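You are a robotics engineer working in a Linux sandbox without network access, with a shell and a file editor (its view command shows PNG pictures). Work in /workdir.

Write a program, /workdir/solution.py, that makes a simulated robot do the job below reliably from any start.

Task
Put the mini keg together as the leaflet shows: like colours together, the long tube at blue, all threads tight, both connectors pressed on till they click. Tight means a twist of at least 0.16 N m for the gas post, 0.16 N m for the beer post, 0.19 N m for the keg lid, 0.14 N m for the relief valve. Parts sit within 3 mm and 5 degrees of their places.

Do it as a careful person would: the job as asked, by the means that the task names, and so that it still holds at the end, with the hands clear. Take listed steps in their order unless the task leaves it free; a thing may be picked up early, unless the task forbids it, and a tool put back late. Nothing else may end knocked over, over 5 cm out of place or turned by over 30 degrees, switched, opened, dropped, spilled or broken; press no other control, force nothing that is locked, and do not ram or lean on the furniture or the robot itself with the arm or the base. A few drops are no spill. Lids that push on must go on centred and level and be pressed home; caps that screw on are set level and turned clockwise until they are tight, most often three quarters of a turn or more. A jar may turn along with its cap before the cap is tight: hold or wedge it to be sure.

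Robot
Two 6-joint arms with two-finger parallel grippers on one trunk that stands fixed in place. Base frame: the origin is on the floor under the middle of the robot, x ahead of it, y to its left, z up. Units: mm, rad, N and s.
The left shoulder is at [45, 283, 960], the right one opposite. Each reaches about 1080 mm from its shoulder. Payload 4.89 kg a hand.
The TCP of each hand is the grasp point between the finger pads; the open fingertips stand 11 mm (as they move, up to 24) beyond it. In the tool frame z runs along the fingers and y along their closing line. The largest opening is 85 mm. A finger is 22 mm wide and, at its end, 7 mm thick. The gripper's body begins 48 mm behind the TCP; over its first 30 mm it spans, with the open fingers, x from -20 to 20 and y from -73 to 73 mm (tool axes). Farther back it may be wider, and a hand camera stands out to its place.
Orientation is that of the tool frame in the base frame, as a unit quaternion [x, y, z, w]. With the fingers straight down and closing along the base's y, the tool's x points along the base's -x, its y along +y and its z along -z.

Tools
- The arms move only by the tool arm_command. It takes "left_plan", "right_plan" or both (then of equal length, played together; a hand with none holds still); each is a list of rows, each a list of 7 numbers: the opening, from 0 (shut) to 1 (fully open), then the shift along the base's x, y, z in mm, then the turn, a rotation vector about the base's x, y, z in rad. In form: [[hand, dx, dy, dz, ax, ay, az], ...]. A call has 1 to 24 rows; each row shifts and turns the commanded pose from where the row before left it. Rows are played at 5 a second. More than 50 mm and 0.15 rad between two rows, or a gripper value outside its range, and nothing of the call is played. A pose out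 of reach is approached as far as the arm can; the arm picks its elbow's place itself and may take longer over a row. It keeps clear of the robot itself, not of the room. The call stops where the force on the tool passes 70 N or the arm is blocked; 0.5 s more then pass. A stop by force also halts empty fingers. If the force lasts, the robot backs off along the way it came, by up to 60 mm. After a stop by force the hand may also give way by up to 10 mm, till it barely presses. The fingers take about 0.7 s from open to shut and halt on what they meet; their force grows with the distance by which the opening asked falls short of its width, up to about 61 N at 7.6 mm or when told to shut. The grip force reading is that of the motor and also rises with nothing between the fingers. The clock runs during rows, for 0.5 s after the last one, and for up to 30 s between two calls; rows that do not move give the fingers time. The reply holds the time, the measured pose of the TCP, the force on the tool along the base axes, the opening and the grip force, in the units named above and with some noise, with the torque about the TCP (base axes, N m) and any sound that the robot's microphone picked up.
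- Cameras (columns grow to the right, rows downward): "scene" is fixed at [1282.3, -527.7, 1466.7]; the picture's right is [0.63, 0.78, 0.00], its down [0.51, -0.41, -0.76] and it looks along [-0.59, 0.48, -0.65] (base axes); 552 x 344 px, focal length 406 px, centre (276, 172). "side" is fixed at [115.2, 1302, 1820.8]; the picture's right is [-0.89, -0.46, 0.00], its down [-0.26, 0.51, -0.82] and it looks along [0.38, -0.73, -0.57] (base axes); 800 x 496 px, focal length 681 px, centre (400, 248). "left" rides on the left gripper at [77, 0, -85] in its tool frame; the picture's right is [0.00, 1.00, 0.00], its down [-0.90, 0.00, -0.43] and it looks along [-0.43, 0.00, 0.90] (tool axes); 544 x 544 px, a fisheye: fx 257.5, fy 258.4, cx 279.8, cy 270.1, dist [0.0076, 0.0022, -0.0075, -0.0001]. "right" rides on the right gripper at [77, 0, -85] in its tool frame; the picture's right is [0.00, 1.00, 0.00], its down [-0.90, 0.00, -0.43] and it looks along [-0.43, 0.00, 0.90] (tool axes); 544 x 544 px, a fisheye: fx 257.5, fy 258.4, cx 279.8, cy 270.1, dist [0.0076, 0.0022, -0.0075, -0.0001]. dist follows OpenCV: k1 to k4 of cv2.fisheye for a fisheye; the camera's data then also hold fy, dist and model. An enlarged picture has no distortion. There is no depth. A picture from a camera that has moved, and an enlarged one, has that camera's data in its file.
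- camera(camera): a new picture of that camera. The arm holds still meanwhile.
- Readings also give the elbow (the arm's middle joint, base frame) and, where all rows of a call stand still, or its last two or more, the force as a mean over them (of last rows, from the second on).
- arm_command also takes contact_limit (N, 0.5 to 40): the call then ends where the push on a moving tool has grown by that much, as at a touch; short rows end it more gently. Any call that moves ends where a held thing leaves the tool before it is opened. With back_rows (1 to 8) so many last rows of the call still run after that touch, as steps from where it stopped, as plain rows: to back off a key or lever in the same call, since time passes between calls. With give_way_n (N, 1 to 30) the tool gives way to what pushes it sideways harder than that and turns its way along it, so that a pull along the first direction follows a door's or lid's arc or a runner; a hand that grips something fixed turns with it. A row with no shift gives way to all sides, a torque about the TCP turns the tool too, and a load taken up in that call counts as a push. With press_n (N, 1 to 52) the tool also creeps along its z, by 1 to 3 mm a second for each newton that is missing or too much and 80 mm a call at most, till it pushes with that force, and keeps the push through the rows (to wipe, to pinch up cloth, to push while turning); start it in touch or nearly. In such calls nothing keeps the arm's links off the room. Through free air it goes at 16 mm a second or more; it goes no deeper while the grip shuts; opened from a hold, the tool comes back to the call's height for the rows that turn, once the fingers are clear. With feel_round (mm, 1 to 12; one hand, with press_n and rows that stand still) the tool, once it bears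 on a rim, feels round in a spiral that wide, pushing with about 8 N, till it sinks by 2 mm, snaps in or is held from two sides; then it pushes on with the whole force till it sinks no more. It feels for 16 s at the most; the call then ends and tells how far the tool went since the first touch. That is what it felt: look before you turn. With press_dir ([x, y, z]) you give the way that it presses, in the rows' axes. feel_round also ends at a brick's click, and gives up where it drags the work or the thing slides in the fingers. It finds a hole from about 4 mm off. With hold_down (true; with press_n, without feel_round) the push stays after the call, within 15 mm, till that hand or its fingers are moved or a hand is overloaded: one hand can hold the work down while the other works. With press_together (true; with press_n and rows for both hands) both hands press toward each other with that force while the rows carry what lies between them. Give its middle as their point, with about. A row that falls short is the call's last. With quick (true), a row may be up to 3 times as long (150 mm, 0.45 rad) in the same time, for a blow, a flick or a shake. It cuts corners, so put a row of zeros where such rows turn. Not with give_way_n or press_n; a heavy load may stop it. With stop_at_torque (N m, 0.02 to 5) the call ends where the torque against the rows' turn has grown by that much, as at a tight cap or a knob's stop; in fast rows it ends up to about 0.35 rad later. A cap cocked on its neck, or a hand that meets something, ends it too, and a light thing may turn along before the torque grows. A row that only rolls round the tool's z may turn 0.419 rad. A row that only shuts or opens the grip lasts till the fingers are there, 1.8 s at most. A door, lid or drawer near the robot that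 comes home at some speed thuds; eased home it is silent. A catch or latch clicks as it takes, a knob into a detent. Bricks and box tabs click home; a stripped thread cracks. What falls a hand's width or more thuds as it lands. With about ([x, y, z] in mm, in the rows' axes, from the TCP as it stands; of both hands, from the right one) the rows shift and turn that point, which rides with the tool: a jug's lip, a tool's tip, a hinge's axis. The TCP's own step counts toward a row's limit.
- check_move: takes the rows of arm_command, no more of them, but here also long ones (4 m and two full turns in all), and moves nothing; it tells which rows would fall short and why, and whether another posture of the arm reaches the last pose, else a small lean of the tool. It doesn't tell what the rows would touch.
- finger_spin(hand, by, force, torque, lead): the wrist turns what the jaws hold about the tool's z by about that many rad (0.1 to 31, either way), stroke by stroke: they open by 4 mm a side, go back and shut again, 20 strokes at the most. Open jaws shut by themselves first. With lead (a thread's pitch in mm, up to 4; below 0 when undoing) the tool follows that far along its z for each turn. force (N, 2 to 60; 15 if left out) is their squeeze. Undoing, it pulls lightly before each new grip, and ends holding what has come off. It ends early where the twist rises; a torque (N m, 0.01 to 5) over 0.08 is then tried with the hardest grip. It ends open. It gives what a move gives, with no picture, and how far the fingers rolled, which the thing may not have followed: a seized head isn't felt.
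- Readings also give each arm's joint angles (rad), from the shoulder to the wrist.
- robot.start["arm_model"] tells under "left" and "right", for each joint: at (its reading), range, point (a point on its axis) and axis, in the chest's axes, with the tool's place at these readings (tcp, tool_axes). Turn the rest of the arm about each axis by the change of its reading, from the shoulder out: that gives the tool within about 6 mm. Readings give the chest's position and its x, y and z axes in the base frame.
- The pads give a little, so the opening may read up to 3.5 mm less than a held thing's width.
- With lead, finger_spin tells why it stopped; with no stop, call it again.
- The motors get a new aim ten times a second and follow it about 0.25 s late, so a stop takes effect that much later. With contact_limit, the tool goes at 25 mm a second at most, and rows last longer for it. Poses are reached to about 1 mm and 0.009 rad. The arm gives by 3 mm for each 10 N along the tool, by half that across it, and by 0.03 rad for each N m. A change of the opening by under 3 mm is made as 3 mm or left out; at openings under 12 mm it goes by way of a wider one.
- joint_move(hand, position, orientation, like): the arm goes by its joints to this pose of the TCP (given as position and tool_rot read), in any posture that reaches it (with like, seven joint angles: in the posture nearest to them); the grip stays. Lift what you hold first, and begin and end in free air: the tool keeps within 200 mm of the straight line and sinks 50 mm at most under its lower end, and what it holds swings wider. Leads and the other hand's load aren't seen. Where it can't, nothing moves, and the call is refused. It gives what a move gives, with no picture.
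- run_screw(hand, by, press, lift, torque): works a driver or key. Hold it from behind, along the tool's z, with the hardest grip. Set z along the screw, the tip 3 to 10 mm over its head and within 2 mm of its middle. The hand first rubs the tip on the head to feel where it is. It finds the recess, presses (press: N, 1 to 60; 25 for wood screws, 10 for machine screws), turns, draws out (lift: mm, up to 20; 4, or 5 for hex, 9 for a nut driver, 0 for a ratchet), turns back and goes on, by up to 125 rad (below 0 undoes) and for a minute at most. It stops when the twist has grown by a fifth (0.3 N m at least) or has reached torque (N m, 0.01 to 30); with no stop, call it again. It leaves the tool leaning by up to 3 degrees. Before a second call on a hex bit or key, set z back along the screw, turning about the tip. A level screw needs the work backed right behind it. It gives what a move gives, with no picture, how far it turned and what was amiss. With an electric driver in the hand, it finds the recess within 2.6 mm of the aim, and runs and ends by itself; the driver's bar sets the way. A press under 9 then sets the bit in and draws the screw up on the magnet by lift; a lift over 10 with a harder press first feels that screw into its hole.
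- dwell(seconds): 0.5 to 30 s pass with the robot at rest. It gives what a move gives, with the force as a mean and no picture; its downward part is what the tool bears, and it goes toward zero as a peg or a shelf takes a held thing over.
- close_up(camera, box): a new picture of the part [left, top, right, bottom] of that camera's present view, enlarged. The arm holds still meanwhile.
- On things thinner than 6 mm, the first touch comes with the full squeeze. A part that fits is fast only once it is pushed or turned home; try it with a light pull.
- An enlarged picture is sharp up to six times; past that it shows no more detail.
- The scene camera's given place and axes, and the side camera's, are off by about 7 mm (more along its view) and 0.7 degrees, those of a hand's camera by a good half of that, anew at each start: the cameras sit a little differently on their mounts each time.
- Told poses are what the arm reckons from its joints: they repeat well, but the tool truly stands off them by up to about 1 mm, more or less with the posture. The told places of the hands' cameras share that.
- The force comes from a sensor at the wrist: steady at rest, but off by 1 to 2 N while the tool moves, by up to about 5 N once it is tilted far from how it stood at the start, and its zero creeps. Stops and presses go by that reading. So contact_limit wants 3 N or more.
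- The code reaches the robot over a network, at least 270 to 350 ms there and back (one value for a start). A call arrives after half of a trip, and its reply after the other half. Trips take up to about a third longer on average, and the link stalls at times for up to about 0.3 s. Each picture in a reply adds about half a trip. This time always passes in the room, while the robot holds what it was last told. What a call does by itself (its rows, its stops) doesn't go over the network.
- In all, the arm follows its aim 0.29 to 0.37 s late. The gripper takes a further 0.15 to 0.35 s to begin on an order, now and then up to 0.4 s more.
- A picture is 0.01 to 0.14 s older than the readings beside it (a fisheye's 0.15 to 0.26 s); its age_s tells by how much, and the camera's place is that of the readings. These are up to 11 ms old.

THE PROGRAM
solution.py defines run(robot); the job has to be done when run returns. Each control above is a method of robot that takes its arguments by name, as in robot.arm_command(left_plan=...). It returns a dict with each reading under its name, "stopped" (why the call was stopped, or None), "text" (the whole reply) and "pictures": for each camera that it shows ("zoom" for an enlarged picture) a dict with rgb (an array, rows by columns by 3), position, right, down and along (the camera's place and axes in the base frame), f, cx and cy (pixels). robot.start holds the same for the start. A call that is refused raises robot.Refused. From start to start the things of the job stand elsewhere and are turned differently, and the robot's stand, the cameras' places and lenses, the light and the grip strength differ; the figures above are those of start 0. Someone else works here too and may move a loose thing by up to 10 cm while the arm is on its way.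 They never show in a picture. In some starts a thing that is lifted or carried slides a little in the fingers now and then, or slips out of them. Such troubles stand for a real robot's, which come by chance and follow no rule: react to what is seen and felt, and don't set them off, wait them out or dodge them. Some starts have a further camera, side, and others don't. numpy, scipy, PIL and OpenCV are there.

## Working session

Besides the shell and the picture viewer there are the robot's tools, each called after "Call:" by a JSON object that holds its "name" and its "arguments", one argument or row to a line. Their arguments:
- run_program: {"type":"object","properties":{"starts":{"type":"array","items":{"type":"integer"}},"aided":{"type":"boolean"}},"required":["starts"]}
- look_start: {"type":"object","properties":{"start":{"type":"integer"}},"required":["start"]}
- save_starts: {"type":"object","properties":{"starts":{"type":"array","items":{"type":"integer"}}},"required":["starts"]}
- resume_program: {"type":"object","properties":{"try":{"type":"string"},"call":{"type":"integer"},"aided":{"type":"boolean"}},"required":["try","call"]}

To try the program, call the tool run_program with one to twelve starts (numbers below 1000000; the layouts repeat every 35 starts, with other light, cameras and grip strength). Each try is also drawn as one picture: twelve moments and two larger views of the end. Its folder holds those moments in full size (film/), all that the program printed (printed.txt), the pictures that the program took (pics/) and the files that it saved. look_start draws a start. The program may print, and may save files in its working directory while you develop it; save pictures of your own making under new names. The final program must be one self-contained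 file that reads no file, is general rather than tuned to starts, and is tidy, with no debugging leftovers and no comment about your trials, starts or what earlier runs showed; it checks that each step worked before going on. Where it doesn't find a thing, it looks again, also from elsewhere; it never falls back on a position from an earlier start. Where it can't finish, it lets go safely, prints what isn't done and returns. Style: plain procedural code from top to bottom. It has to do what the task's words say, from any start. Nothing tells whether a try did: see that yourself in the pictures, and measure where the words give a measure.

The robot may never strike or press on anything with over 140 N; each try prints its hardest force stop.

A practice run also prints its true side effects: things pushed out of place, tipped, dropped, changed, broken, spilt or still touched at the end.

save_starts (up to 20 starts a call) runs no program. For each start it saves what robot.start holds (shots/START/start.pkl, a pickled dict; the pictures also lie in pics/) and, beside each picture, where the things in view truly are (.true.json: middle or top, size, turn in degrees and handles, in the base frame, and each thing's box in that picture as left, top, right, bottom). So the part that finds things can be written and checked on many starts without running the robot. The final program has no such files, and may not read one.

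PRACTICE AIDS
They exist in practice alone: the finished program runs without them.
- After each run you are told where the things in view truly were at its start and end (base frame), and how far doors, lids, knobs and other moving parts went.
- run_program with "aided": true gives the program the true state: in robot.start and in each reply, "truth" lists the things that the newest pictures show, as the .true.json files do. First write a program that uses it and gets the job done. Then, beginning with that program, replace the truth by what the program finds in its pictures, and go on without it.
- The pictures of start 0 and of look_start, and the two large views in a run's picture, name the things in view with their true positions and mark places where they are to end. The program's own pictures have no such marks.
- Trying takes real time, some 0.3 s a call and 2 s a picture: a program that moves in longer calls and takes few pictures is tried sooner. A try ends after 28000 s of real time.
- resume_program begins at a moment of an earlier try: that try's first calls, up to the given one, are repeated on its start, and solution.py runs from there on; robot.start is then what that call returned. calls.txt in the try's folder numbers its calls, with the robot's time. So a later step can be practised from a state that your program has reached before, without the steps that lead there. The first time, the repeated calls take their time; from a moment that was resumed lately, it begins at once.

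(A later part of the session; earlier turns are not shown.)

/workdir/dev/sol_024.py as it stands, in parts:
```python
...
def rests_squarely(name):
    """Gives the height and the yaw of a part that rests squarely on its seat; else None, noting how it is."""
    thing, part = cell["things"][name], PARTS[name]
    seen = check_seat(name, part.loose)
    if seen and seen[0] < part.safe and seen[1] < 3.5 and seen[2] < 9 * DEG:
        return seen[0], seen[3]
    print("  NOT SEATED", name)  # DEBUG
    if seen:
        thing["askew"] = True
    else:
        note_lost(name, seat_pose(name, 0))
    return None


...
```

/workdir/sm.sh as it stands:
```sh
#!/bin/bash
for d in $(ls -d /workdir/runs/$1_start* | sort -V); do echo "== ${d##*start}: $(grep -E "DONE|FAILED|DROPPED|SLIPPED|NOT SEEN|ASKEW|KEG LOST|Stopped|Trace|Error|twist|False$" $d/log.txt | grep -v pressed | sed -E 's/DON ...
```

Call:
{"name": "run_program", "arguments": {
  "starts": [24,25,26,27,28,29,30,31,32,33,34,15],
  "aided": true
}}

```text
start 24: the program ran to its end; ended at 1602 s after 608 calls; force stops 0; side effects: none; picture: runs/031_start24/film.png
truly, at the start (base frame, mm): mini keg middle [783.0, 39.0, 817.0], turned 45.0 degrees; short dip tube middle [780.0, 273.0, 770.0], turned -132.0 degrees; poppet middle [899.0, 223.0, 755.0], turned 15.0 degrees; long dip tube middle [870.0, -360.0, 819.0], turned -90.0 degrees; poppet middle [920.0, -399.0, 755.0], turned -162.0 degrees; gas post middle [843.0, 380.0, 753.0], turned 127.0 degrees; gas connector middle [687.0, 356.0, 760.0], turned -145.0 degrees; beer post middle [820.0, -412.0, 756.0], turned -93.0 degrees; beer connector middle [679.0, -253.0, 759.0], turned 89.0 degrees; keg lid middle [704.0, 266.0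, 764.0], turned 16.0 degrees; relief valve middle [816.0, -346.0, 762.0], turned 180.0 degrees; beer fitting board middle [780.0, -320.0, 762.0], turned -90.0 degrees; gas fitting board middle [770.0, 281.0, 753.0], turned -100.0 degrees; sponge middle [660.0, -740.0, 836.0], turned 0.0 degrees
truly, at the end (base frame, mm): mini keg middle [783.0, 39.0, 817.0], turned 45.0 degrees; short dip tube middle [776.0, -19.0, 875.0], turned 1.0 degrees; poppet middle [776.0, -20.0, 906.0], turned 88.0 degrees; long dip tube middle [841.0, 46.0, 826.0], turned -127.0 degrees; poppet middle [841.0, 46.0, 906.0], turned 163.0 degrees; gas post middle [776.0, -19.0, 903.0], turned -42.0 degrees; gas connector middle [769.0, -12.0, 925.0], turned 44.0 degrees; beer post middle [841.0, 46.0, 904.0], turned -51.0 degrees; beer connector middle [834.0, 53.0, 925.0], turned 45.0 degrees; keg lid middle [763.0, 59.0, 896.0], turned 17.0 degrees; relief valve middle [763.0, 59.0, 914.0], turned -151.0 degrees; kitchen scale tare button middle [365.0, -714.0, 839.0], slid to -0.0 (shut 0.0, open 2.0)
truly, parts that move: kitchen scale tare button slides from 0 (shut) to 2 (open) mm: -0 at the start, -0 to -0 on the way, -0 at the end

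start 25: the program ran to its end; ended at 1613 s after 661 calls; force stops 0; side effects: none; picture: runs/031_start25/film.png
truly, at the start (base frame, mm): mini keg middle [792.0, -21.0, 817.0], turned -83.0 degrees; short dip tube middle [911.0, 188.0, 761.0], turned -171.0 degrees; poppet middle [776.0, 281.0, 754.0], turned 109.0 degrees; long dip tube middle [870.0, -325.0, 819.0], turned -83.0 degrees; poppet middle [925.0, -274.0, 745.0], turned -176.0 degrees; gas post middle [689.0, 233.0, 762.0], turned -56.0 degrees; gas connector middle [639.0, 288.0, 758.0], turned -173.0 degrees; beer post middle [644.0, -304.0, 763.0], turned -118.0 degrees; beer connector middle [669.0, -361.0, 760.0], turned 36.0 degrees; keg lid middle [766.0, 188.0, 761.0], turned 156.0 degrees; relief valve middle [818.0, -287.0, 762.0], turned 126.0 degrees; gas fitting board middle [780.0, 280.0, 753.0], turned -90.0 degrees; beer fitting board middle [776.0, -296.0, 762.0], turned -83.0 degrees
truly, at the end (base frame, mm): mini keg middle [792.0, -20.0, 817.0], turned -84.0 degrees; short dip tube middle [752.0, 22.0, 875.0], turned 156.0 degrees; poppet middle [752.0, 22.0, 906.0], turned -9.0 degrees; long dip tube middle [762.0, -70.0, 826.0], turned 86.0 degrees; poppet middle [762.0, -70.0, 906.0], turned -152.0 degrees; gas post middle [752.0, 22.0, 904.0], turned -141.0 degrees; gas connector middle [762.0, 22.0, 925.0], turned -84.0 degrees; beer post middle [761.0, -70.0, 904.0], turned -83.0 degrees; beer connector middle [771.0, -69.0, 925.0], turned -83.0 degrees; keg lid middle [820.0, -18.0, 896.0], turned -99.0 degrees; relief valve middle [820.0, -18.0, 914.0], turned 56.0 degrees; kitchen scale tare button middle [365.0, -714.0, 839.0],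 slid to -0.0 (shut 0.0, open 2.0)
truly, parts that move: kitchen scale tare button slides from 0 (shut) to 2 (open) mm: -0 at the start, -0 to -0 on the way, -0 at the end

start 26: the program ran to its end; ended at 1590 s after 631 calls; force stops 0; side effects: none; picture: runs/031_start26/film.png
truly, at the start (base frame, mm): mini keg middle [804.0, 78.0, 817.0], turned -131.0 degrees; short dip tube middle [828.0, 401.0, 770.0], turned 10.0 degrees; poppet middle [920.0, 343.0, 745.0], turned 105.0 degrees; long dip tube middle [871.0, -297.0, 819.0], turned -106.0 degrees; poppet middle [765.0, -234.0, 754.0], turned 123.0 degrees; gas post middle [877.0, 279.0, 762.0], turned 87.0 degrees; gas connector middle [698.0, 287.0, 760.0], turned 35.0 degrees; beer post middle [745.0, -344.0, 753.0], turned -82.0 degrees; beer connector middle [677.0, -270.0, 760.0], turned -168.0 degrees; keg lid middle [796.0, 317.0, 764.0], turned 86.0 degrees; relief valve middle [858.0, -227.0, 762.0], turned 164.0 degrees; beer fitting board middle [796.0, -234.0, 762.0], turned -106.0 degrees
truly, at the end (base frame, mm): mini keg middle [805.0, 78.0, 817.0], turned -132.0 degrees; short dip tube middle [808.0, 136.0, 875.0], turned -24.0 degrees; poppet middle [808.0, 136.0, 906.0], turned -62.0 degrees; long dip tube middle [747.0, 68.0, 826.0], turned -97.0 degrees; poppet middle [747.0, 68.0, 906.0], turned 86.0 degrees; gas post middle [808.0, 136.0, 904.0], turned 101.0 degrees; gas connector middle [815.0, 130.0, 925.0], turned -132.0 degrees; beer post middle [747.0, 68.0, 904.0], turned 99.0 degrees; beer connector middle [754.0, 61.0, 925.0], turned -133.0 degrees; keg lid middle [825.0, 60.0, 896.0], turned 81.0 degrees; relief valve middle [825.0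, 60.0, 914.0], turned -175.0 degrees; kitchen scale tare button middle [365.0, -664.0, 839.0], slid to -0.0 (shut 0.0, open 2.0); kitchen scale middle [420.0, -750.0, 829.0], turned 180.0 degrees; sponge middle [660.0, -690.0, 836.0], turned 0.0 degrees
truly, parts that move: kitchen scale tare button slides from 0 (shut) to 2 (open) mm: -0 at the start, -0 to -0 on the way, -0 at the end; pizza box lid turns from 90 (shut) to 0 (open) degrees: 0 at the start, 0 to 0 on the way, 0 at the end; pizza box left lid wing turns from 90 (shut) to 0 (open) degrees: 0 at the start, 0 to 0 on the way, 0 at the end; pizza box left back ear turns from 90 (shut) to 0 (open) degrees: 0 at the start, 0 to 0 on the way, 0 at the end; pizza box back wall turns from 90 (shut) to 0 (open) degrees: -0 at the start, -0 to -0 on the way, -0 at the end; pizza box left side turns from 90 (shut) to 0 (open) degrees: 0 at the start, 0 to 0 on the way, 0 at the end

start 27: the program ran to its end; ended at 1792 s after 683 calls; force stops 0; side effects: none; picture: runs/031_start27/film.png
truly, at the start (base frame, mm): mini keg middle [772.0, -56.0, 817.0], turned 118.0 degrees; short dip tube middle [834.0, 215.0, 770.0], turned 21.0 degrees; poppet middle [863.0, 289.0, 754.0], turned -139.0 degrees; long dip tube middle [875.0, -422.0, 819.0], turned -99.0 degrees; poppet middle [761.0, -376.0, 754.0], turned -96.0 degrees; gas post middle [686.0, 287.0, 762.0], turned -26.0 degrees; gas connector middle [659.0, 142.0, 759.0], turned -94.0 degrees; beer post middle [696.0, -345.0, 763.0], turned -127.0 degrees; beer connector middle [700.0, -467.0, 751.0], turned -76.0 degrees; keg lid middle [895.0, 134.0, 760.0], turned 24.0 degrees; relief valve middle [743.0, -285.0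, 762.0], turned -178.0 degrees; gas fitting board middle [768.0, 217.0, 753.0], turned -84.0 degrees; beer fitting board middle [792.0, -369.0, 762.0], turned -99.0 degrees
truly, at the end (base frame, mm): mini keg middle [772.0, -56.0, 817.0], turned 118.0 degrees; short dip tube middle [825.0, -80.0, 875.0], turned 121.0 degrees; poppet middle [825.0, -80.0, 906.0], turned -27.0 degrees; long dip tube middle [782.0, 1.0, 826.0], turned 117.0 degrees; poppet middle [783.0, 1.0, 906.0], turned -120.0 degrees; gas post middle [825.0, -80.0, 904.0], turned 113.0 degrees; gas connector middle [816.0, -84.0, 925.0], turned 117.0 degrees; beer post middle [782.0, 2.0, 904.0], turned -89.0 degrees; beer connector middle [774.0, -3.0, 925.0], turned 118.0 degrees; keg lid middle [747.0, -69.0, 896.0], turned -32.0 degrees; relief valve middle [747.0, -69.0, 914.0], turned -157.0 degrees; kitchen scale tare button middle [365.0, -764.0, 839.0], slid to -0.0 (shut 0.0, open 2.0)
truly, parts that move: kitchen scale tare button slides from 0 (shut) to 2 (open) mm: -0 at the start, -0 to -0 on the way, -0 at the end

start 28: the program ran to its end; ended at 1562 s after 630 calls; force stops 1, the hardest at 70 N; side effects: none; picture: runs/031_start28/film.png
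truly, at the start (base frame, mm): mini keg middle [783.0, 13.0, 817.0], turned -114.0 degrees; short dip tube middle [904.0, 233.0, 745.0], turned -147.0 degrees; poppet middle [791.0, 255.0, 754.0], turned -155.0 degrees; long dip tube middle [870.0, -310.0, 819.0], turned -90.0 degrees; poppet middle [780.0, -216.0, 754.0], turned -27.0 degrees; gas post middle [777.0, 359.0, 762.0], turned -50.0 degrees; gas connector middle [811.0, 300.0, 760.0], turned -158.0 degrees; beer post middle [870.0, -178.0, 756.0], turned 103.0 degrees; beer connector middle [668.0, -280.0, 760.0], turned -20.0 degrees; keg lid middle [695.0, 239.0, 761.0], turned -109.0 degrees; relief valve middle [665.0, -220.0, 762.0], turned -8.0 degrees; gas fitting board middle [799.0, 335.0, 753.0], turned -83.0 degrees; beer fitting board middle [780.0, -270.0, 762.0], turned -90.0 degrees
truly, at the end (base frame, mm): mini keg middle [784.0, 12.0, 817.0], turned -114.0 degrees; short dip tube middle [770.0, 69.0, 875.0], turned -85.0 degrees; poppet middle [770.0, 68.0, 906.0], turned 113.0 degrees; long dip tube middle [733.0, -15.0, 826.0], turned -63.0 degrees; poppet middle [733.0, -15.0, 906.0], turned -138.0 degrees; gas post middle [770.0, 69.0, 904.0], turned 88.0 degrees; gas connector middle [779.0, 65.0, 925.0], turned -114.0 degrees; beer post middle [732.0, -15.0, 904.0], turned 163.0 degrees; beer connector middle [741.0, -19.0, 925.0], turned -114.0 degrees; keg lid middle [809.0, 1.0, 896.0], turned -118.0 degrees; relief valve middle [809.0, 1.0, 914.0], turned -138.0 degrees; kitchen scale tare button middle [365.0, -664.0, 839.0], slid to -0.0 (shut 0.0, open 2.0); kitchen scale middle [420.0, -750.0, 829.0], turned 180.0 degrees; sponge middle [660.0, -690.0, 836.0],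 turned 0.0 degrees
truly, parts that move: kitchen scale tare button slides from 0 (shut) to 2 (open) mm: -0 at the start, -0 to -0 on the way, -0 at the end

start 29: the program ran to its end; ended at 1809 s after 764 calls; force stops 0; side effects: none; picture: runs/031_start29/film.png
truly, at the start (base frame, mm): mini keg middle [752.0, 60.0, 817.0], turned 115.0 degrees; short dip tube middle [895.0, 276.0, 770.0], turned 148.0 degrees; poppet middle [743.0, 315.0, 754.0], turned 10.0 degrees; long dip tube middle [870.0, -310.0, 819.0], turned -90.0 degrees; poppet middle [718.0, -219.0, 754.0], turned 83.0 degrees; gas post middle [772.0, 384.0, 763.0], turned 50.0 degrees; gas connector middle [785.0, 244.0, 760.0], turned -146.0 degrees; beer post middle [932.0, -205.0, 753.0], turned -14.0 degrees; beer connector middle [718.0, -286.0, 760.0], turned 110.0 degrees; keg lid middle [670.0, 261.0, 764.0], turned -44.0 degrees; relief valve middle [781.0, -219.0, 762.0], turned 38.0 degrees; beer fitting board middle [780.0, -270.0, 762.0], turned -90.0 degrees
truly, at the end (base frame, mm): mini keg middle [751.0, 61.0, 817.0], turned 114.0 degrees; short dip tube middle [803.0, 34.0, 875.0], turned 145.0 degrees; poppet middle [802.0, 34.0, 906.0], turned 16.0 degrees; long dip tube middle [765.0, 118.0, 826.0], turned 115.0 degrees; poppet middle [766.0, 118.0, 906.0], turned 161.0 degrees; gas post middle [803.0, 34.0, 904.0], turned -129.0 degrees; gas connector middle [794.0, 30.0, 925.0], turned 114.0 degrees; beer post middle [766.0, 118.0, 904.0], turned -72.0 degrees; beer connector middle [757.0, 114.0, 925.0], turned 114.0 degrees; keg lid middle [726.0, 50.0, 896.0], turned -65.0 degrees; relief valve middle [726.0, 50.0, 914.0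], turned 51.0 degrees; kitchen scale tare button middle [365.0, -664.0, 839.0], slid to -0.0 (shut 0.0, open 2.0); kitchen scale middle [420.0, -750.0, 829.0], turned 180.0 degrees; sponge middle [660.0, -690.0, 836.0], turned 0.0 degrees
truly, parts that move: kitchen scale tare button slides from 0 (shut) to 2 (open) mm: -0 at the start, -0 to -0 on the way, -0 at the end; pizza box left side turns from 90 (shut) to 0 (open) degrees: 0 at the start, 0 to 0 on the way, 0 at the end

start 30: the program ran to its end; ended at 1521 s after 603 calls; force stops 0; side effects: none; picture: runs/031_start30/film.png
truly, at the start (base frame, mm): mini keg middle [808.0, 72.0, 817.0], turned -7.0 degrees; short dip tube middle [909.0, 423.0, 770.0], turned -169.0 degrees; poppet middle [786.0, 374.0, 754.0], turned 14.0 degrees; long dip tube middle [880.0, -300.0, 819.0], turned -88.0 degrees; poppet middle [653.0, -165.0, 745.0], turned -176.0 degrees; gas post middle [689.0, 294.0, 762.0], turned 8.0 degrees; gas connector middle [688.0, 438.0, 757.0], turned 140.0 degrees; beer post middle [881.0, -354.0, 757.0], turned -87.0 degrees; beer connector middle [643.0, -289.0, 754.0], turned -122.0 degrees; keg lid middle [860.0, 253.0, 761.0], turned -100.0 degrees; relief valve middle [922.0, -363.0, 753.0], turned -11.0 degrees; gas fitting board middle [814.0, 349.0, 753.0], turned -92.0 degrees
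truly, at the end (base frame, mm): mini keg middle [789.0, 89.0, 817.0], turned -8.0 degrees; short dip tube middle [738.0, 59.0, 875.0], turned 81.0 degrees; poppet middle [739.0, 59.0, 906.0], turned -23.0 degrees; long dip tube middle [829.0, 47.0, 826.0], turned 45.0 degrees; poppet middle [829.0, 47.0, 906.0], turned 79.0 degrees; gas post middle [739.0, 59.0, 904.0], turned 99.0 degrees; gas connector middle [740.0, 69.0, 925.0], turned -7.0 degrees; beer post middle [830.0, 47.0, 904.0], turned -86.0 degrees; beer connector middle [831.0, 57.0, 925.0], turned -7.0 degrees; keg lid middle [793.0, 116.0, 896.0], turned -29.0 degrees; relief valve middle [793.0, 116.0, 914.0], turned -32.0 degrees; kitchen scale tare button middle [365.0, -664.0, 839.0], slid to -0.0 (shut 0.0, open 2.0); kitchen scale middle [420.0, -750.0, 829.0], turned 180.0 degrees; sponge middle [660.0, -690.0, 836.0], turned 0.0 degrees
truly, parts that move: kitchen scale tare button slides from 0 (shut) to 2 (open) mm: -0 at the start, -0 to -0 on the way, -0 at the end

start 31: the program ran to its end; ended at 1992 s after 781 calls; force stops 0; side effects: none; picture: runs/031_start31/film.png
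truly, at the start (base frame, mm): mini keg middle [644.0, -515.0, 817.0], turned -37.0 degrees; short dip tube middle [910.0, -303.0, 770.0], turned 179.0 degrees; poppet middle [823.0, -283.0, 754.0], turned 65.0 degrees; long dip tube middle [439.0, -776.0, 819.0], turned -137.0 degrees; poppet middle [417.0, -525.0, 755.0], turned -150.0 degrees; gas post middle [887.0, -256.0, 762.0], turned 107.0 degrees; gas connector middle [784.0, -92.0, 753.0], turned 140.0 degrees; beer post middle [507.0, -799.0, 753.0], turned -2.0 degrees; beer connector middle [280.0, -621.0, 758.0], turned 103.0 degrees; keg lid middle [950.0, -220.0, 764.0], turned -52.0 degrees; relief valve middle [370.0, -567.0, 762.0], turned -45.0 degrees; sponge middle [50.0, -884.0, 836.0], turned -45.0 degrees; pastry ball middle [7.0, -1025.0, 836.0], turned -4.0 degrees; pastry ball middle [-42.0, -976.0, 836.0], turned 38.0 degrees; beer fitting board middle [407.0, -683.0, 762.0], turned -137.0 degrees
truly, at the end (base frame, mm): mini keg middle [645.0, -516.0, 817.0], turned -37.0 degrees; short dip tube middle [587.0, -516.0, 875.0], turned 89.0 degrees; poppet middle [587.0, -516.0, 906.0], turned 155.0 degrees; long dip tube middle [660.0, -572.0, 826.0], turned -105.0 degrees; poppet middle [660.0, -572.0, 906.0], turned -147.0 degrees; gas post middle [587.0, -517.0, 904.0], turned 101.0 degrees; gas connector middle [593.0, -508.0, 925.0], turned -36.0 degrees; beer post middle [660.0, -572.0, 904.0], turned 1.0 degrees; beer connector middle [323.0, -640.0, 760.0], turned 39.0 degrees; keg lid middle [662.0, -493.0, 896.0], turned 51.0 degrees; relief valve middle [662.0, -493.0, 914.0], turned -19.0 degrees; beer fitting board middle [407.0, -683.0, 762.0], turned -137.0 degrees
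truly, parts that move: pizza box left back ear turns from 90 (shut) to 0 (open) degrees: 0 at the start, 0 to 0 on the way, 0 at the end; pizza box left lid wing turns from 90 (shut) to 0 (open) degrees: 0 at the start, 0 to 0 on the way, 0 at the end; pizza box left side turns from 90 (shut) to 0 (open) degrees: 0 at the start, 0 to 0 on the way, 0 at the end

start 32: the program ran to its end; ended at 1970 s after 791 calls; force stops 0; side effects: none; picture: runs/031_start32/film.png
truly, at the start (base frame, mm): mini keg middle [843.0, -5.0, 817.0], turned 105.0 degrees; short dip tube middle [972.0, 305.0, 761.0], turned -173.0 degrees; poppet middle [846.0, 343.0, 754.0], turned 107.0 degrees; long dip tube middle [929.0, -329.0, 819.0], turned -80.0 degrees; poppet middle [852.0, -276.0, 754.0], turned 129.0 degrees; gas post middle [728.0, 155.0, 753.0], turned 60.0 degrees; gas connector middle [691.0, 225.0, 760.0], turned -91.0 degrees; beer post middle [952.0, -172.0, 753.0], turned 107.0 degrees; beer connector middle [707.0, -326.0, 759.0], turned 168.0 degrees; keg lid middle [924.0, 202.0, 761.0], turned -167.0 degrees; relief valve middle [870.0, -371.0, 762.0], turned -27.0 degrees; beer fitting board middle [833.0, -305.0, 762.0], turned -80.0 degrees
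truly, at the end (base frame, mm): mini keg middle [832.0, -11.0, 817.0], turned 104.0 degrees; short dip tube middle [879.0, -47.0, 875.0], turned 149.0 degrees; poppet middle [878.0, -48.0, 906.0], turned 134.0 degrees; long dip tube middle [856.0, 42.0, 826.0], turned 13.0 degrees; poppet middle [857.0, 42.0, 906.0], turned -178.0 degrees; gas post middle [878.0, -47.0, 904.0], turned 50.0 degrees; gas connector middle [869.0, -50.0, 925.0], turned 103.0 degrees; beer post middle [856.0, 42.0, 904.0], turned 92.0 degrees; beer connector middle [847.0, 40.0, 925.0], turned 104.0 degrees; keg lid middle [805.0, -18.0, 896.0], turned 133.0 degrees; relief valve middle [805.0, -18.0, 914.0], turned 6.0 degrees; kitchen scale tare button middle [415.0, -714.0, 839.0], slid to -0.0 (shut 0.0, open 2.0)
truly, parts that move: kitchen scale tare button slides from 0 (shut) to 2 (open) mm: -0 at the start, -0 to -0 on the way, -0 at the end; pizza box left side turns from 90 (shut) to 0 (open) degrees: 0 at the start, 0 to 0 on the way, 0 at the end

start 33: the program ran to its end; ended at 1580 s after 617 calls; force stops 0; side effects: none; picture: runs/031_start33/film.png
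truly, at the start (base frame, mm): mini keg middle [726.0, -75.0, 817.0], turned -102.0 degrees; short dip tube middle [894.0, 204.0, 761.0], turned -169.0 degrees; poppet middle [695.0, 261.0, 754.0], turned 156.0 degrees; long dip tube middle [886.0, -350.0, 819.0], turned -95.0 degrees; poppet middle [699.0, -310.0, 754.0], turned 85.0 degrees; gas post middle [889.0, 292.0, 762.0], turned -175.0 degrees; gas connector middle [697.0, 350.0, 760.0], turned 100.0 degrees; beer post middle [826.0, -382.0, 763.0], turned -35.0 degrees; beer connector middle [670.0, -400.0, 751.0], turned -68.0 degrees; keg lid middle [802.0, 294.0, 764.0], turned 131.0 degrees; relief valve middle [919.0, -366.0, 762.0], turned -26.0 degrees; gas fitting board middle [817.0, 316.0, 753.0], turned -87.0 degrees; beer fitting board middle [800.0, -302.0, 762.0], turned -95.0 degrees; sponge middle [660.0, -740.0, 836.0], turned 0.0 degrees; kitchen scale tare button middle [365.0, -714.0, 839.0], slid to -0.0 (shut 0.0, open 2.0)
truly, at the end (base frame, mm): mini keg middle [727.0, -76.0, 817.0], turned -103.0 degrees; short dip tube middle [702.0, -23.0, 875.0], turned 107.0 degrees; poppet middle [701.0, -23.0, 906.0], turned -19.0 degrees; long dip tube middle [681.0, -112.0, 826.0], turned 65.0 degrees; poppet middle [681.0, -112.0, 906.0], turned 22.0 degrees; gas post middle [702.0, -23.0, 904.0], turned 81.0 degrees; gas connector middle [711.0, -25.0, 925.0], turned -103.0 degrees; beer post middle [681.0, -113.0, 904.0], turned -79.0 degrees; beer connector middle [691.0, -115.0, 925.0], turned -102.0 degrees; keg lid middle [754.0, -82.0, 896.0], turned 114.0 degrees; relief valve middle [754.0, -82.0, 914.0], turned 0.0 degrees; kitchen scale tare button middle [365.0,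 -714.0, 839.0], slid to -0.0 (shut 0.0, open 2.0)
truly, parts that move: kitchen scale tare button slides from 0 (shut) to 2 (open) mm: -0 at the start, -0 to -0 on the way, -0 at the end

start 34: the program ran to its end; ended at 1187 s after 429 calls; force stops 1, the hardest at 80 N; side effects: none; picture: runs/031_start34/film.png
truly, at the start (base frame, mm): mini keg middle [788.0, -110.0, 817.0], turned 66.0 degrees; short dip tube middle [831.0, 301.0, 770.0], turned -100.0 degrees; poppet middle [927.0, 264.0, 745.0], turned 160.0 degrees; long dip tube middle [866.0, -407.0, 819.0], turned -89.0 degrees; poppet middle [915.0, -400.0, 755.0], turned -131.0 degrees; gas post middle [855.0, 243.0, 762.0], turned -129.0 degrees; gas connector middle [642.0, 286.0, 755.0], turned 124.0 degrees; beer post middle [861.0, -468.0, 753.0], turned -96.0 degrees; beer connector middle [705.0, -291.0, 759.0], turned 175.0 degrees; keg lid middle [679.0, 197.0, 764.0], turned 39.0 degrees; relief valve middle [791.0, -297.0, 762.0], turned -44.0 degrees; gas fitting board middle [780.0, 230.0, 753.0], turned -90.0 degrees; beer fitting board middle [775.0, -369.0, 762.0], turned -89.0 degrees
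truly, at the end (base frame, mm): mini keg middle [788.0, -110.0, 817.0], turned 66.0 degrees; short dip tube middle [803.0, -167.0, 875.0], turned -102.0 degrees; poppet middle [753.0, 273.0, 754.0], turned 82.0 degrees; long dip tube middle [840.0, -83.0, 827.0], turned -99.0 degrees; poppet middle [915.0, -400.0, 755.0], turned -131.0 degrees; gas post middle [857.0, 242.0, 762.0], turned -129.0 degrees; gas connector middle [643.0, 286.0, 755.0], turned 123.0 degrees; beer post middle [861.0, -468.0, 753.0], turned -96.0 degrees; beer connector middle [705.0, -291.0, 759.0], turned 175.0 degrees; keg lid middle [754.0, 227.0, 764.0], turned 34.0 degrees; relief valve middle [791.0, -297.0, 762.0], turned -44.0 degrees; kitchen scale tare button middle [365.0, -764.0, 839.0], slid to -0.0 (shut 0.0, open 2.0)
truly, parts that move: kitchen scale tare button slides from 0 (shut) to 2 (open) mm: -0 at the start, -0 to -0 on the way, -0 at the end

start 15: the program ran to its end; ended at 1695 s after 663 calls; force stops 0; side effects: none; picture: runs/031_start15/film.png
truly, at the start (base frame, mm): mini keg middle [813.0, 70.0, 817.0], turned 14.0 degrees; short dip tube middle [924.0, 412.0, 770.0], turned -47.0 degrees; poppet middle [826.0, 338.0, 754.0], turned 134.0 degrees; long dip tube middle [940.0, -337.0, 819.0], turned -98.0 degrees; poppet middle [942.0, -290.0, 754.0], turned 36.0 degrees; gas post middle [752.0, 304.0, 762.0], turned 39.0 degrees; gas connector middle [828.0, 463.0, 755.0], turned 27.0 degrees; beer post middle [725.0, -173.0, 753.0], turned 112.0 degrees; beer connector middle [793.0, -382.0, 752.0], turned -88.0 degrees; keg lid middle [907.0, 317.0, 764.0], turned 20.0 degrees; relief valve middle [761.0, -285.0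, 762.0], turned 165.0 degrees; beer fitting board middle [857.0, -285.0, 762.0], turned -98.0 degrees
truly, at the end (base frame, mm): mini keg middle [784.0, 79.0, 817.0], turned 13.0 degrees; short dip tube middle [748.0, 34.0, 875.0], turned -68.0 degrees; long dip tube middle [837.0, 55.0, 826.0], turned -68.0 degrees; gas post middle [748.0, 34.0, 903.0], turned 87.0 degrees; gas connector middle [746.0, 43.0, 925.0], turned 13.0 degrees; beer post middle [838.0, 55.0, 904.0], turned -55.0 degrees; beer connector middle [835.0, 64.0, 925.0], turned 14.0 degrees; keg lid middle [778.0, 107.0, 896.0], turned 18.0 degrees; relief valve middle [778.0, 107.0, 914.0], turned 62.0 degrees; kitchen scale tare button middle [415.0, -664.0, 839.0], slid to -0.0 (shut 0.0, open 2.0); kitchen scale middle [470.0, -750.0, 829.0], turned 180.0 degrees
truly, parts that move: pizza box left back ear turns from 90 (shut) to 0 (open) degrees: 0 at the start, 0 to 0 on the way, 0 at the end; pizza box left side turns from 90 (shut) to 0 (open) degrees: 0 at the start, 0 to 0 on the way, 0 at the end; pizza box left lid wing turns from 90 (shut) to 0 (open) degrees: 0 at the start, 0 to 0 on the way, 0 at the end; pizza box left front ear turns from 90 (shut) to 0 (open) degrees: -0 at the start, -0 to -0 on the way, -0 at the end; kitchen scale tare button slides from 0 (shut) to 2 (open) mm: -0 at the start, -0 to -0 on the way, -0 at the end
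```

```bash
cd /workdir; sed -i 's/NOT SEATED/NOT SEEN|ASKEW/' sm.sh; ./sm.sh 031; df -h . | tail -1
```

```text
== 15: +stub;+ltub;stage;+gpop;+bpop;t0.29 24;+gpos;t0.28 8;+bpos;t0.33 13;+l;t0.25 14;+v;stage; SLIPPED;+gcon;stage;+bcon;
== 24: +stub;+ltub;+gpop;+bpop; TAKE FAILED; DROPPED;t0.29 5;+gpos;t0.29 20;+bpos;t0.34 9;+l;t0.25 12;+v;+gcon;+bcon;
== 25: +stub;+ltub;stage;+gpop;+bpop;t0.3 12;+gpos;t0.29 18;+bpos;t0.41 28;+l;t0.24 16;+v;+gcon;+bcon;
== 26: +stub;+ltub;stage; SET FAILED; SET FAILED;+gpop;+bpop;t0.3 18;+gpos;t0.29 13;+bpos;t0.33 14;+l;t0.26 20;+v;+gcon;+bcon;
== 27: +stub;+ltub;stage;+gpop;+bpop;t0.28 19;+gpos;t0.28 8;+bpos;t0.33 7;+l;t0.24 17;+v;+gcon;+bcon;
== 28: +stub;+ltub;+gpop;+bpop;t0.28 24;+gpos;t0.28 15;+bpos;t0.35 11;+l;t0.25 16;+v;+gcon;+bcon;
== 29: +stub;+ltub;stage; SET FAILED; SET FAILED; DROPPED;+gpop;+bpop;t0.28 19;+gpos;t0.28 10;+bpos;t0.34 8;+l;t0.24 18;+v; TAKE FAILED; DROPPED;+gcon;+bcon;
== 30: +stub;+ltub;+gpop;+bpop;t0.28 11;+gpos;t0.29 21;+bpos;t0.34 8;+l;t0.26 16;+v;+gcon;+bcon;
== 31: +stub;+ltub; SET FAILED; SET FAILED;+gpop;+bpop;t0.28 16;+gpos;t0.28 12;+bpos;t0.33 19;+l;t0.25 17;+v; SLIPPED;+gcon;stage;stage;stage;stage;stage;stage;stage;stage;stage;stage;stage;stage;Stopped: the beer connector could not be set on its seat. Not done: beer connector.;
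== 32: +stub;+ltub;stage; NOT SEEN beer poppet;stage;+gpop;+bpop;stage;t0.29 43;+gpos;t0.28 16;+bpos;t0.34 10;+l; SLIPPED;t0.24 21;+v;+gcon; SLIPPED;+bcon;
== 33: +stub;+ltub;stage;+gpop;+bpop;t0.28 12;+gpos;t0.28 16;+bpos;t0.33 12;+l;t0.29 22;+v;+gcon;+bcon;
== 34: +stub;+ltub;stage; TAKE FAILED; TAKE FAILED; TAKE FAILED; TAKE FAILED; TAKE FAILED; TAKE FAILED; TAKE FAILED; TAKE FAILED; TAKE FAILED; TAKE FAILED; TAKE FAILED;Stopped: the gas poppet could not be set on its seat. Not done: gas poppet, beer poppet, gas post, beer post, lid, valve, gas connector, beer connector.;
/dev/vda        252G   14G   68G  18% /
```

```bash
cd /workdir; cat > seg.sh <<'E'
#!/bin/bash
# seg.sh RUN FROM TO [drop-regex] [width]
sed -n "/$2/,/$3/p" /workdir/runs/$1/log.txt | grep -Ev "${4:-^$}" | sed -E 's/np.float(64|32)//g; s/\(([-0-9.]+)\)/\1/g; s/ +/ /g; s/([0-9]\.[0-9]{2})[0-9]+/\1/g' | cut -c1-${5:-130}
E
chmod +x seg.sh; ./seg.sh 031_start34 '^gas poppet' 'Stopped' | head -36; grep -n "passed\|70 N\|overload" runs/031_start34/calls.log runs/031_start28/calls.log | cut -c1-300; echo; ./seg.sh 031_start31 '^beer conn' Stopped 'still|gripped' | head -22
```

```text
gas poppet 145 314.5
 inspect gas poppet [0.24, 0.1, 0.06] 0.34 [926.48 263.98 746.07] 1.1
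 plan left 70 9.4 1.9 False
 still there gas poppet 0.4 1.0 [0.02 0.68 0.2 ]
 gripped gas poppet 9.2 [0.7, -0.1, 0.9] [ 0.15 -0.01 0.05]
 in hand gas poppet 0.44 0.45 [0.14 0.36 0.14] [-0.06 2.09 -0.15] 2.3
 HELD TRUE [-0.21 0. -0.92] tilt 89 89.6
gas poppet 167 372.7
 inspect gas poppet [0.24, 0.02, 0.01] 0.36 [750.29 274.83 754.49] 0.6
 plan left 55 9.4 2.8 True
 still there gas poppet 0.42 1.0 [ 0.04 0.62 -0.29]
 TAKE FAILED
gas poppet 176 393.1
 inspect gas poppet [0.28, 0.05, 0.04] 0.39 [750.52 274.68 754.75] 1.0
 plan left 55 9.4 2.8 True
 still there gas poppet 0.4 1.0 [-0.05 0.4 -0.13]
 TAKE FAILED
gas poppet 185 414.5
 inspect gas poppet [0.27, 0.06, 0.05] 0.38 [750.6 274.9 754.61] 0.8
 plan left 62 9.4 3.5 True
 still there gas poppet 0.4 1.0 [-0.17 -0.06 -0.08]
 TAKE FAILED
gas poppet 194 463.2
 inspect gas poppet [0.27, 0.05, 0.03] 0.38 [750.46 274.78 754.55] 0.7
 plan left 55 9.4 2.8 True
 still there gas poppet 0.42 1.0 [ 0.01 0.43 -0.35]
 TAKE FAILED
gas poppet 203 511.8
 inspect gas poppet [0.27, 0.07, 0.05] 0.39 [750.59 274.62 754.65] 0.8
 plan left 62 9.4 3.5 True
 still there gas poppet 0.41 1.0 [-0.19 0.23 -0.2 ]
 gripped gas poppet 0.0 [-6.9, 1.5, 9.5] [-0.29 1.89 4.65]
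 TAKE FAILED
gas poppet 218 570.1
 inspect gas poppet [0.09, 0.06, 0.04] 0.19 [750.01 271.76 763.79] 0.2
 inspect gas poppet [0.1, 0.05, 0.02] 0.18 [661.62 140.85 744.28] -1.0
runs/031_start34/calls.log:216:216 566.3 arm_c l x3 o0.4 [0. 0. 0.] [0. 0. 0.] -> p[741.8 278.8 782.7] f[-17.41 8.23 57.02] t[0.21 0.09 0.15] w0.0 j-0.28 stops so far: 1 the hardest at 80 N | stopped in row 1 (left hand): the force on the tool passed its limit at 80 N (the readings are from after th
runs/031_start28/calls.log:572:572 1436.3 arm_c {press_n: 52} l x12 o13.0 [0. 0. 0.] [0. 0. 0.] -> p[770.3 69.2 942.4] f[-8.76 7.13 43.02] t[-0.04 -0.08 -0.13] w25.9 j3.01 heard: snap | stops so far: 1 the hardest at 70 N | stopped in row 3 (left hand): the force on the tool passed its limit at 70 N
runs/031_start28/calls.log:573:573 1438.7 arm_c l x3 o35.9 [0. 0. 0.] [0. 0. 0.] -> p[770.2 69.2 942.3] f[-0.81 0.3 0.9] t[-0.03 -0.11 -0.02] w35.7 j3.01 stops so far: 1 the hardest at 70 N
runs/031_start28/calls.log:574:574 1440.9 arm_c l x6 o35.9 [ 0. 0. 55.] [0. 0. 0.] -> p[770.8 69.1 996.8] f[-0.4 -0.4 0.3] t[0.03 -0.05 -0.03] w35.7 j3.01 stops so far: 1 the hardest at 70 N
runs/031_start28/calls.log:575:575 1443.6 arm_c l x9 o35.9 [-32.6 -34.8 37.2] [ 0.52 -0.1 -0.67] -> p[737.9 33.9 1033.8] f[-2.13 -0.49 -0.51] t[0.08 -0.26 -0.13] w35.7 j2.52 stops so far: 1 the hardest at 70 N
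runs/031_start28/calls.log:577:577 1447.3 arm_c l x11 o35.9 [ 17. 111. -20.6] [-1.12 0.2 0.27] -> p[755.1 144.4 1013.2] f[-0.16 0.18 1.84] t[0.11 -0.01 -0.02] w35.7 j2.34 stops so far: 1 the hardest at 70 N
runs/031_start28/calls.log:580:580 1454.5 arm_c l x18 o35.9 [-315.3 295.6 96.7] [ 0.86 -0.63 -2.13] -> p[440.0 439.6 1109.7] f[-0.8 -0.5 0.3] t[0.05 -0.1 -0.03] w35.7 j-0.42 stops so far: 1 the hardest at 70 N
runs/031_start28/calls.log:581:581 1457.4 arm_c r x10 o34.8 [ 238.9 173.2 -238.3] [ 0. -0. 0.35] -> p[679.2 -267.5 871.9] f[0.62 0.43 -0.58] t[0.0 -0.05 0.02] w35.3 j-0.32 stops so far: 1 the hardest at 70 N
runs/031_start28/calls.log:583:583 1461.5 arm_c r x13 o34.8 [ 18.5 45.6 -18.1] [-0.04 0.59 1.29] -> p[698.3 -222.5 854.7] f[-0.71 -0.7 -0.93] t[0.04 -0.03 0.05] w35.3 j-1.45 stops so far: 1 the hardest at 70 N
runs/031_start28/calls.log:585:585 1467.2 arm_c r x3 o41.0 [0. 0. 0.] [0. 0. 0.] -> p[698.3 -222.5 854.7] f[-0.62 -0.67 -1.15] t[0.05 -0.04 0.05] w41.3 j-1.45 stops so far: 1 the hardest at 70 N
runs/031_start28/calls.log:586:586 1473.0 arm_c r x24 o41.0 [-26.3 -35.4 -25.2] [-1.43 -1.27 -2.61] -> p[672.3 -258.4 831.1] f[-0.9 -0.1 -0.7] t[0.01 -0.1 0.14] w41.3 j1.84 stops so far: 1 the hardest at 70 N
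runs/031_start28/calls.log:587:587 1475.3 arm_c r x7 o41.0 [-5.5 -7.4 -5.2] [-0.29 -0.35 -0.5 ] -> p[666.4 -265.7 826.1] f[-1.03 -0.26 -0.93] t[-0.05 -0.12 0.14] w41.3 j2.51 stops so far: 1 the hardest at 70 N
runs/031_start28/calls.log:589:589 1478.6 arm_c {contact_limit: 8} r x9 o41.0 [ -7.9 -11.3 -39.7] [ 0. -0. -0.] -> p[658.9 -277.2 786.1] f[-0.8 -0.8 -0.4] t[0.09 -0.1 0.09] w41.3 j2.50 stops so far: 1 the hardest at 70 N
runs/031_start28/calls.log:590:590 1480.0 arm_c r x2 o41.0 [-1.4 -1.1 -3.9] [0. 0. 0.] -> p[657.0 -278.9 781.9] f[-1.2 -0.5 -0.8] t[0.03 -0.15 0.14] w41.3 j2.50 stops so far: 1 the hardest at 70 N
runs/031_start28/calls.log:591:591 1481.3 arm_c r x2 o41.0 [0.5 0.6 0.3] [0. 0. 0.] -> p[657.3 -277.8 783.0] f[-0.9 -0.7 -0.7] t[0.06 -0.12 0.11] w41.3 j2.50 stops so far: 1 the hardest at 70 N
runs/031_start28/calls.log:592:592 1483.5 arm_c r x3 o22.0 [0. 0. 0.] [0. 0. 0.] -> p[657.4 -277.9 783.0] f[-1.21 -0.8 0.27] t[-0.05 -0.16 0.11] w28.7 j2.50 stops so far: 1 the hardest at 70 N
runs/031_start28/calls.log:593:593 1486.1 arm_c r x8 o22.0 [ 0. 0. 50.] [0. 0. 0.] -> p[657.2 -277.9 832.6] f[-1.23 -0.78 -1.67] t[0.01 -0.14 0.11] w28.7 j2.50 stops so far: 1 the hardest at 70 N
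runs/031_start28/calls.log:595:595 1491.4 arm_c r x17 o22.0 [ 64.9 236.8 133.8] [ 1.71 -0.08 0.61] -> p[722.1 -41.0 966.1] f[0.47 -0.04 -3.28] t[0.29 0.22 0.06] w28.7 j1.05 stops so far: 1 the hardest at 70 N
runs/031_start28/calls.log:597:597 1493.7 arm_c r x4 o22.0 [38.4 21.5 0.3] [-0. -0. -0.] -> p[760.3 -19.5 966.2] f[0.16 -0.09 -3.08] t[0.26 0.2 0.02] w28.7 j1.07 stops so far: 1 the hardest at 70 N
runs/031_start28/calls.log:599:599 1496.2 arm_c r x3 o22.0 [-18.9 -10.5 0.3] [ 0. -0.01 0. ] -> p[741.4 -30.3 965.9] f[0.6 0.2 -2.6] t[0.18 0.2 0.08] w28.7 j1.06 stops so far: 1 the hardest at 70 N
runs/031_start28/calls.log:600:600 1498.3 arm_c {contact_limit: 5} r x6 o22.0 [ 0. 0. -18.] [0. 0. 0.] -> p[742.2 -30.2 948.3] f[0.16 0.09 -3.05] t[0.23 0.17 0.04] w28.7 j1.06 stops so far: 1 the hardest at 70 N
runs/031_start28/calls.log:603:603 1501.3 arm_c r x2 o22.0 [-1.4 -0.6 -3.8] [0. 0. 0.] -> p[739.7 -30.7 945.2] f[0.1 0.5 -2.9] t[0.17 0.17 0.06] w28.7 j1.06 stops so far: 1 the hardest at 70 N
runs/031_start28/calls.log:604:604 1502.6 arm_c r x2 o22.0 [ 1.1 -0.1 -0.7] [0. 0. 0.] -> p[741.8 -30.9 943.9] f[0.3 0.2 -3.6] t[0.27 0.19 0.05] w28.7 j1.06 stops so far: 1 the hardest at 70 N
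runs/031_start28/calls.log:605:605 1504.0 arm_c r x2 o22.0 [-1. 0.1 0.6] [0. 0. 0.] -> p[740.5 -30.7 944.1] f[0.2 0.1 -3.3] t[0.25 0.18 0.05] w28.7 j1.06 stops so far: 1 the hardest at 70 N
runs/031_start28/calls.log:606:606 1507.0 arm_c {contact_limit: 4} r x12 o22.0 [ 0. 0. -14.1] [0. 0. 0.] -> p[740.8 -30.4 933.8] f[0.5 0.2 -3.7] t[0.26 0.18 0.05] w28.7 j1.06 stops so far: 1 the hardest at 70 N | stopped in row 11 (right hand): the force on the tool changed by as much as was asked; 
runs/031_start28/calls.log:607:607 1508.9 arm_c r x3 o41.0 [0. 0. 0.] [0. 0. 0.] -> p[740.7 -30.1 934.3] f[0.28 0.01 -3.53] t[0.28 0.2 0.04] w41.6 j1.06 stops so far: 1 the hardest at 70 N
runs/031_start28/calls.log:608:608 1511.0 arm_c r x5 o41.0 [ 21.1 -38.8 8.5] [ 0. 0. -0.] -> p[761.1 -69.7 943.0] f[-0.2 0.0 -3.9] t[0.34 0.21 0.01] w41.6 j0.99 stops so far: 1 the hardest at 70 N
runs/031_start28/calls.log:609:609 1513.2 arm_c r x6 o41.0 [ 1.8 -35.9 45.2] [-0.07 0.31 -0.36] -> p[763.2 -105.6 988.2] f[0.06 0.45 -3.4] t[0.29 0.2 0.04] w41.6 j1.39 stops so far: 1 the hardest at 70 N
runs/031_start28/calls.log:611:611 1517.1 arm_c r x12 o41.0 [-35.3 98.4 55.2] [-0.9 -0.65 0.56] -> p[727.8 -7.0 1043.5] f[-0.12 -0.25 0.01] t[-0.04 -0.06 0.02] w41.6 j1.51 stops so far: 1 the hardest at 70 N
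runs/031_start28/calls.log:614:614 1525.7 arm_c r x17 o39.0 [ 3.8 -7.8 -52.3] [0.11 0.35 1.93] -> p[732.4 -15.1 990.6] f[-0.09 0.5 -0.29] t[-0.11 -0.02 0.04] w38.5 j-0.54 stops so far: 1 the hardest at 70 N
runs/031_start28/calls.log:617:617 1528.8 arm_c r x2 o39.0 [ 0. -0.1 -3.4] [0. 0. 0.] -> p[732.4 -15.1 987.4] f[-0.2 0.3 -0.4] t[-0.03 -0.02 0.02] w38.5 j-0.54 stops so far: 1 the hardest at 70 N
runs/031_start28/calls.log:618:618 1531.3 arm_c {contact_limit: 6} r x8 o39.0 [ 0. 0. -31.3] [0. 0. 0.] -> p[732.8 -15.1 955.5] f[0.1 0.2 -0.3] t[-0.05 0.0 0.01] w38.5 j-0.54 stops so far: 1 the hardest at 70 N
runs/031_start28/calls.log:619:619 1533.4 arm_c r x3 o13.0 [0. 0. 0.] [0. 0. 0.] -> p[732.7 -15.1 955.8] f[0.1 0.48 0.13] t[0.0 0.05 0.02] w25.9 j-0.54 stops so far: 1 the hardest at 70 N
runs/031_start28/calls.log:620:620 1536.6 arm_c r x11 o13.0 [ 0. -0. 0.] [-0.01 0. -1.33] -> p[732.6 -15.0 956.2] f[0.0 0.2 0.2] t[-0.01 0.0 0.03] w25.9 j0.79 stops so far: 1 the hardest at 70 N
runs/031_start28/calls.log:621:621 1539.9 arm_c {press_n: 15} r x12 o13.0 [0. 0. 0.] [0. 0. 0.] -> p[732.4 -15.0 950.1] f[-1.79 -0.77 12.08] t[-0.05 0.06 0.02] w25.9 j0.79 stops so far: 1 the hardest at 70 N
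runs/031_start28/calls.log:622:622 1543.3 arm_c {press_n: 30} r x12 o13.0 [0. 0. 0.] [0. 0. 0.] -> p[732.3 -15.0 943.8] f[-4.68 -2.42 26.25] t[-0.08 0.11 0.03] w25.9 j0.79 heard: snap | stops so far: 1 the hardest at 70 N
runs/031_start28/calls.log:623:623 1546.1 arm_c r x3 o35.9 [0. 0. 0.] [0. 0. 0.] -> p[732.3 -15.1 943.8] f[-0.14 0.18 0.03] t[-0.01 -0.06 0.03] w35.7 j0.79 stops so far: 1 the hardest at 70 N
runs/031_start28/calls.log:624:624 1548.2 arm_c r x6 o35.9 [ 0. 0. 55.] [0. 0. 0.] -> p[732.1 -15.4 982.5] f[-0.1 0.2 -1.1] t[-0.01 -0.01 0.03] w35.7 j0.79 stops so far: 1 the hardest at 70 N
runs/031_start28/calls.log:625:625 1550.4 arm_c r x6 o35.9 [-33.4 -30.7 51.2] [ 0.23 -0.45 -0.21] -> p[699.0 -46.3 1033.8] f[0.03 0.71 0.05] t[-0.11 0.01 -0.06] w35.7 j0.99 stops so far: 1 the hardest at 70 N
runs/031_start28/calls.log:627:627 1554.7 arm_c r x14 o35.9 [ 67.7 -42.6 -25.7] [ 0.37 1.15 -0.78] -> p[766.1 -89.8 1008.7] f[-0.24 0.4 -2.48] t[0.18 0.19 0.04] w35.7 j1.60 stops so far: 1 the hardest at 70 N
runs/031_start28/calls.log:630:630 1561.4 arm_c r x14 o35.9 [-326.1 -350.3 101.4] [-0.33 -0.84 1.47] -> p[439.3 -439.0 1109.0] f[0.3 0.7 -0.6] t[-0.08 0.04 0.01] w35.7 j-0.41 stops so far: 1 the hardest at 70 N

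beer connector 571 1443.7
 inspect beer connector [0.24, 0.03] 0.27 [ 279.27 -630.27 762.94] 0.1
 plan right 150 31 0.6 False
 in hand beer connector 0.3 0.31 [0.33 0.26 0.81] [-0.18 2.16 0.16] 2.1
 HELD TRUE [-0.01 8.87 -4.4 ] tilt 98 98.7
beer connector 588 1489.2
 inspect beer connector [0.24] 0.31 [ 317.34 -644.41 762.85] -1.1
 plan right 135 31 0.6 False
 in hand beer connector 0.29 0.37 [0.44 0.35 0.5 ] [ 0.48 0.34 -0.14] -0.1
 HELD TRUE [ 2.6 8.92 -3.88] tilt 95 94.8
beer connector 606 1537.6
 inspect beer connector [0.25] 0.32 [ 314.69 -643.02 762.95] -0.8
 plan right 135 31 0.6 False
 in hand beer connector 0.29 0.35 [0.71 0.22 0.47] [ 0.74 -0.52 -1.03] -1.5
 HELD TRUE [ 8.78 3.14 -1.36] tilt 96 95.8
beer connector 624 1583.2
 inspect beer connector [0.28, 0.02] 0.31 [ 315.95 -642.98 761.89] -1.7
 plan right 120 31 0.7 False
 in hand beer connector 0.38 0.39 [-0.29 0.34 -0.14] [ 0.28 -2.06 -0.82] -2.0
 HELD TRUE [ 8.33 3.18 -3.54] tilt 94 97.6
beer connector 642 1639.8
 inspect beer connector [0.28] 0.33 [ 361.15 -600.59 763.21] -0.7
```

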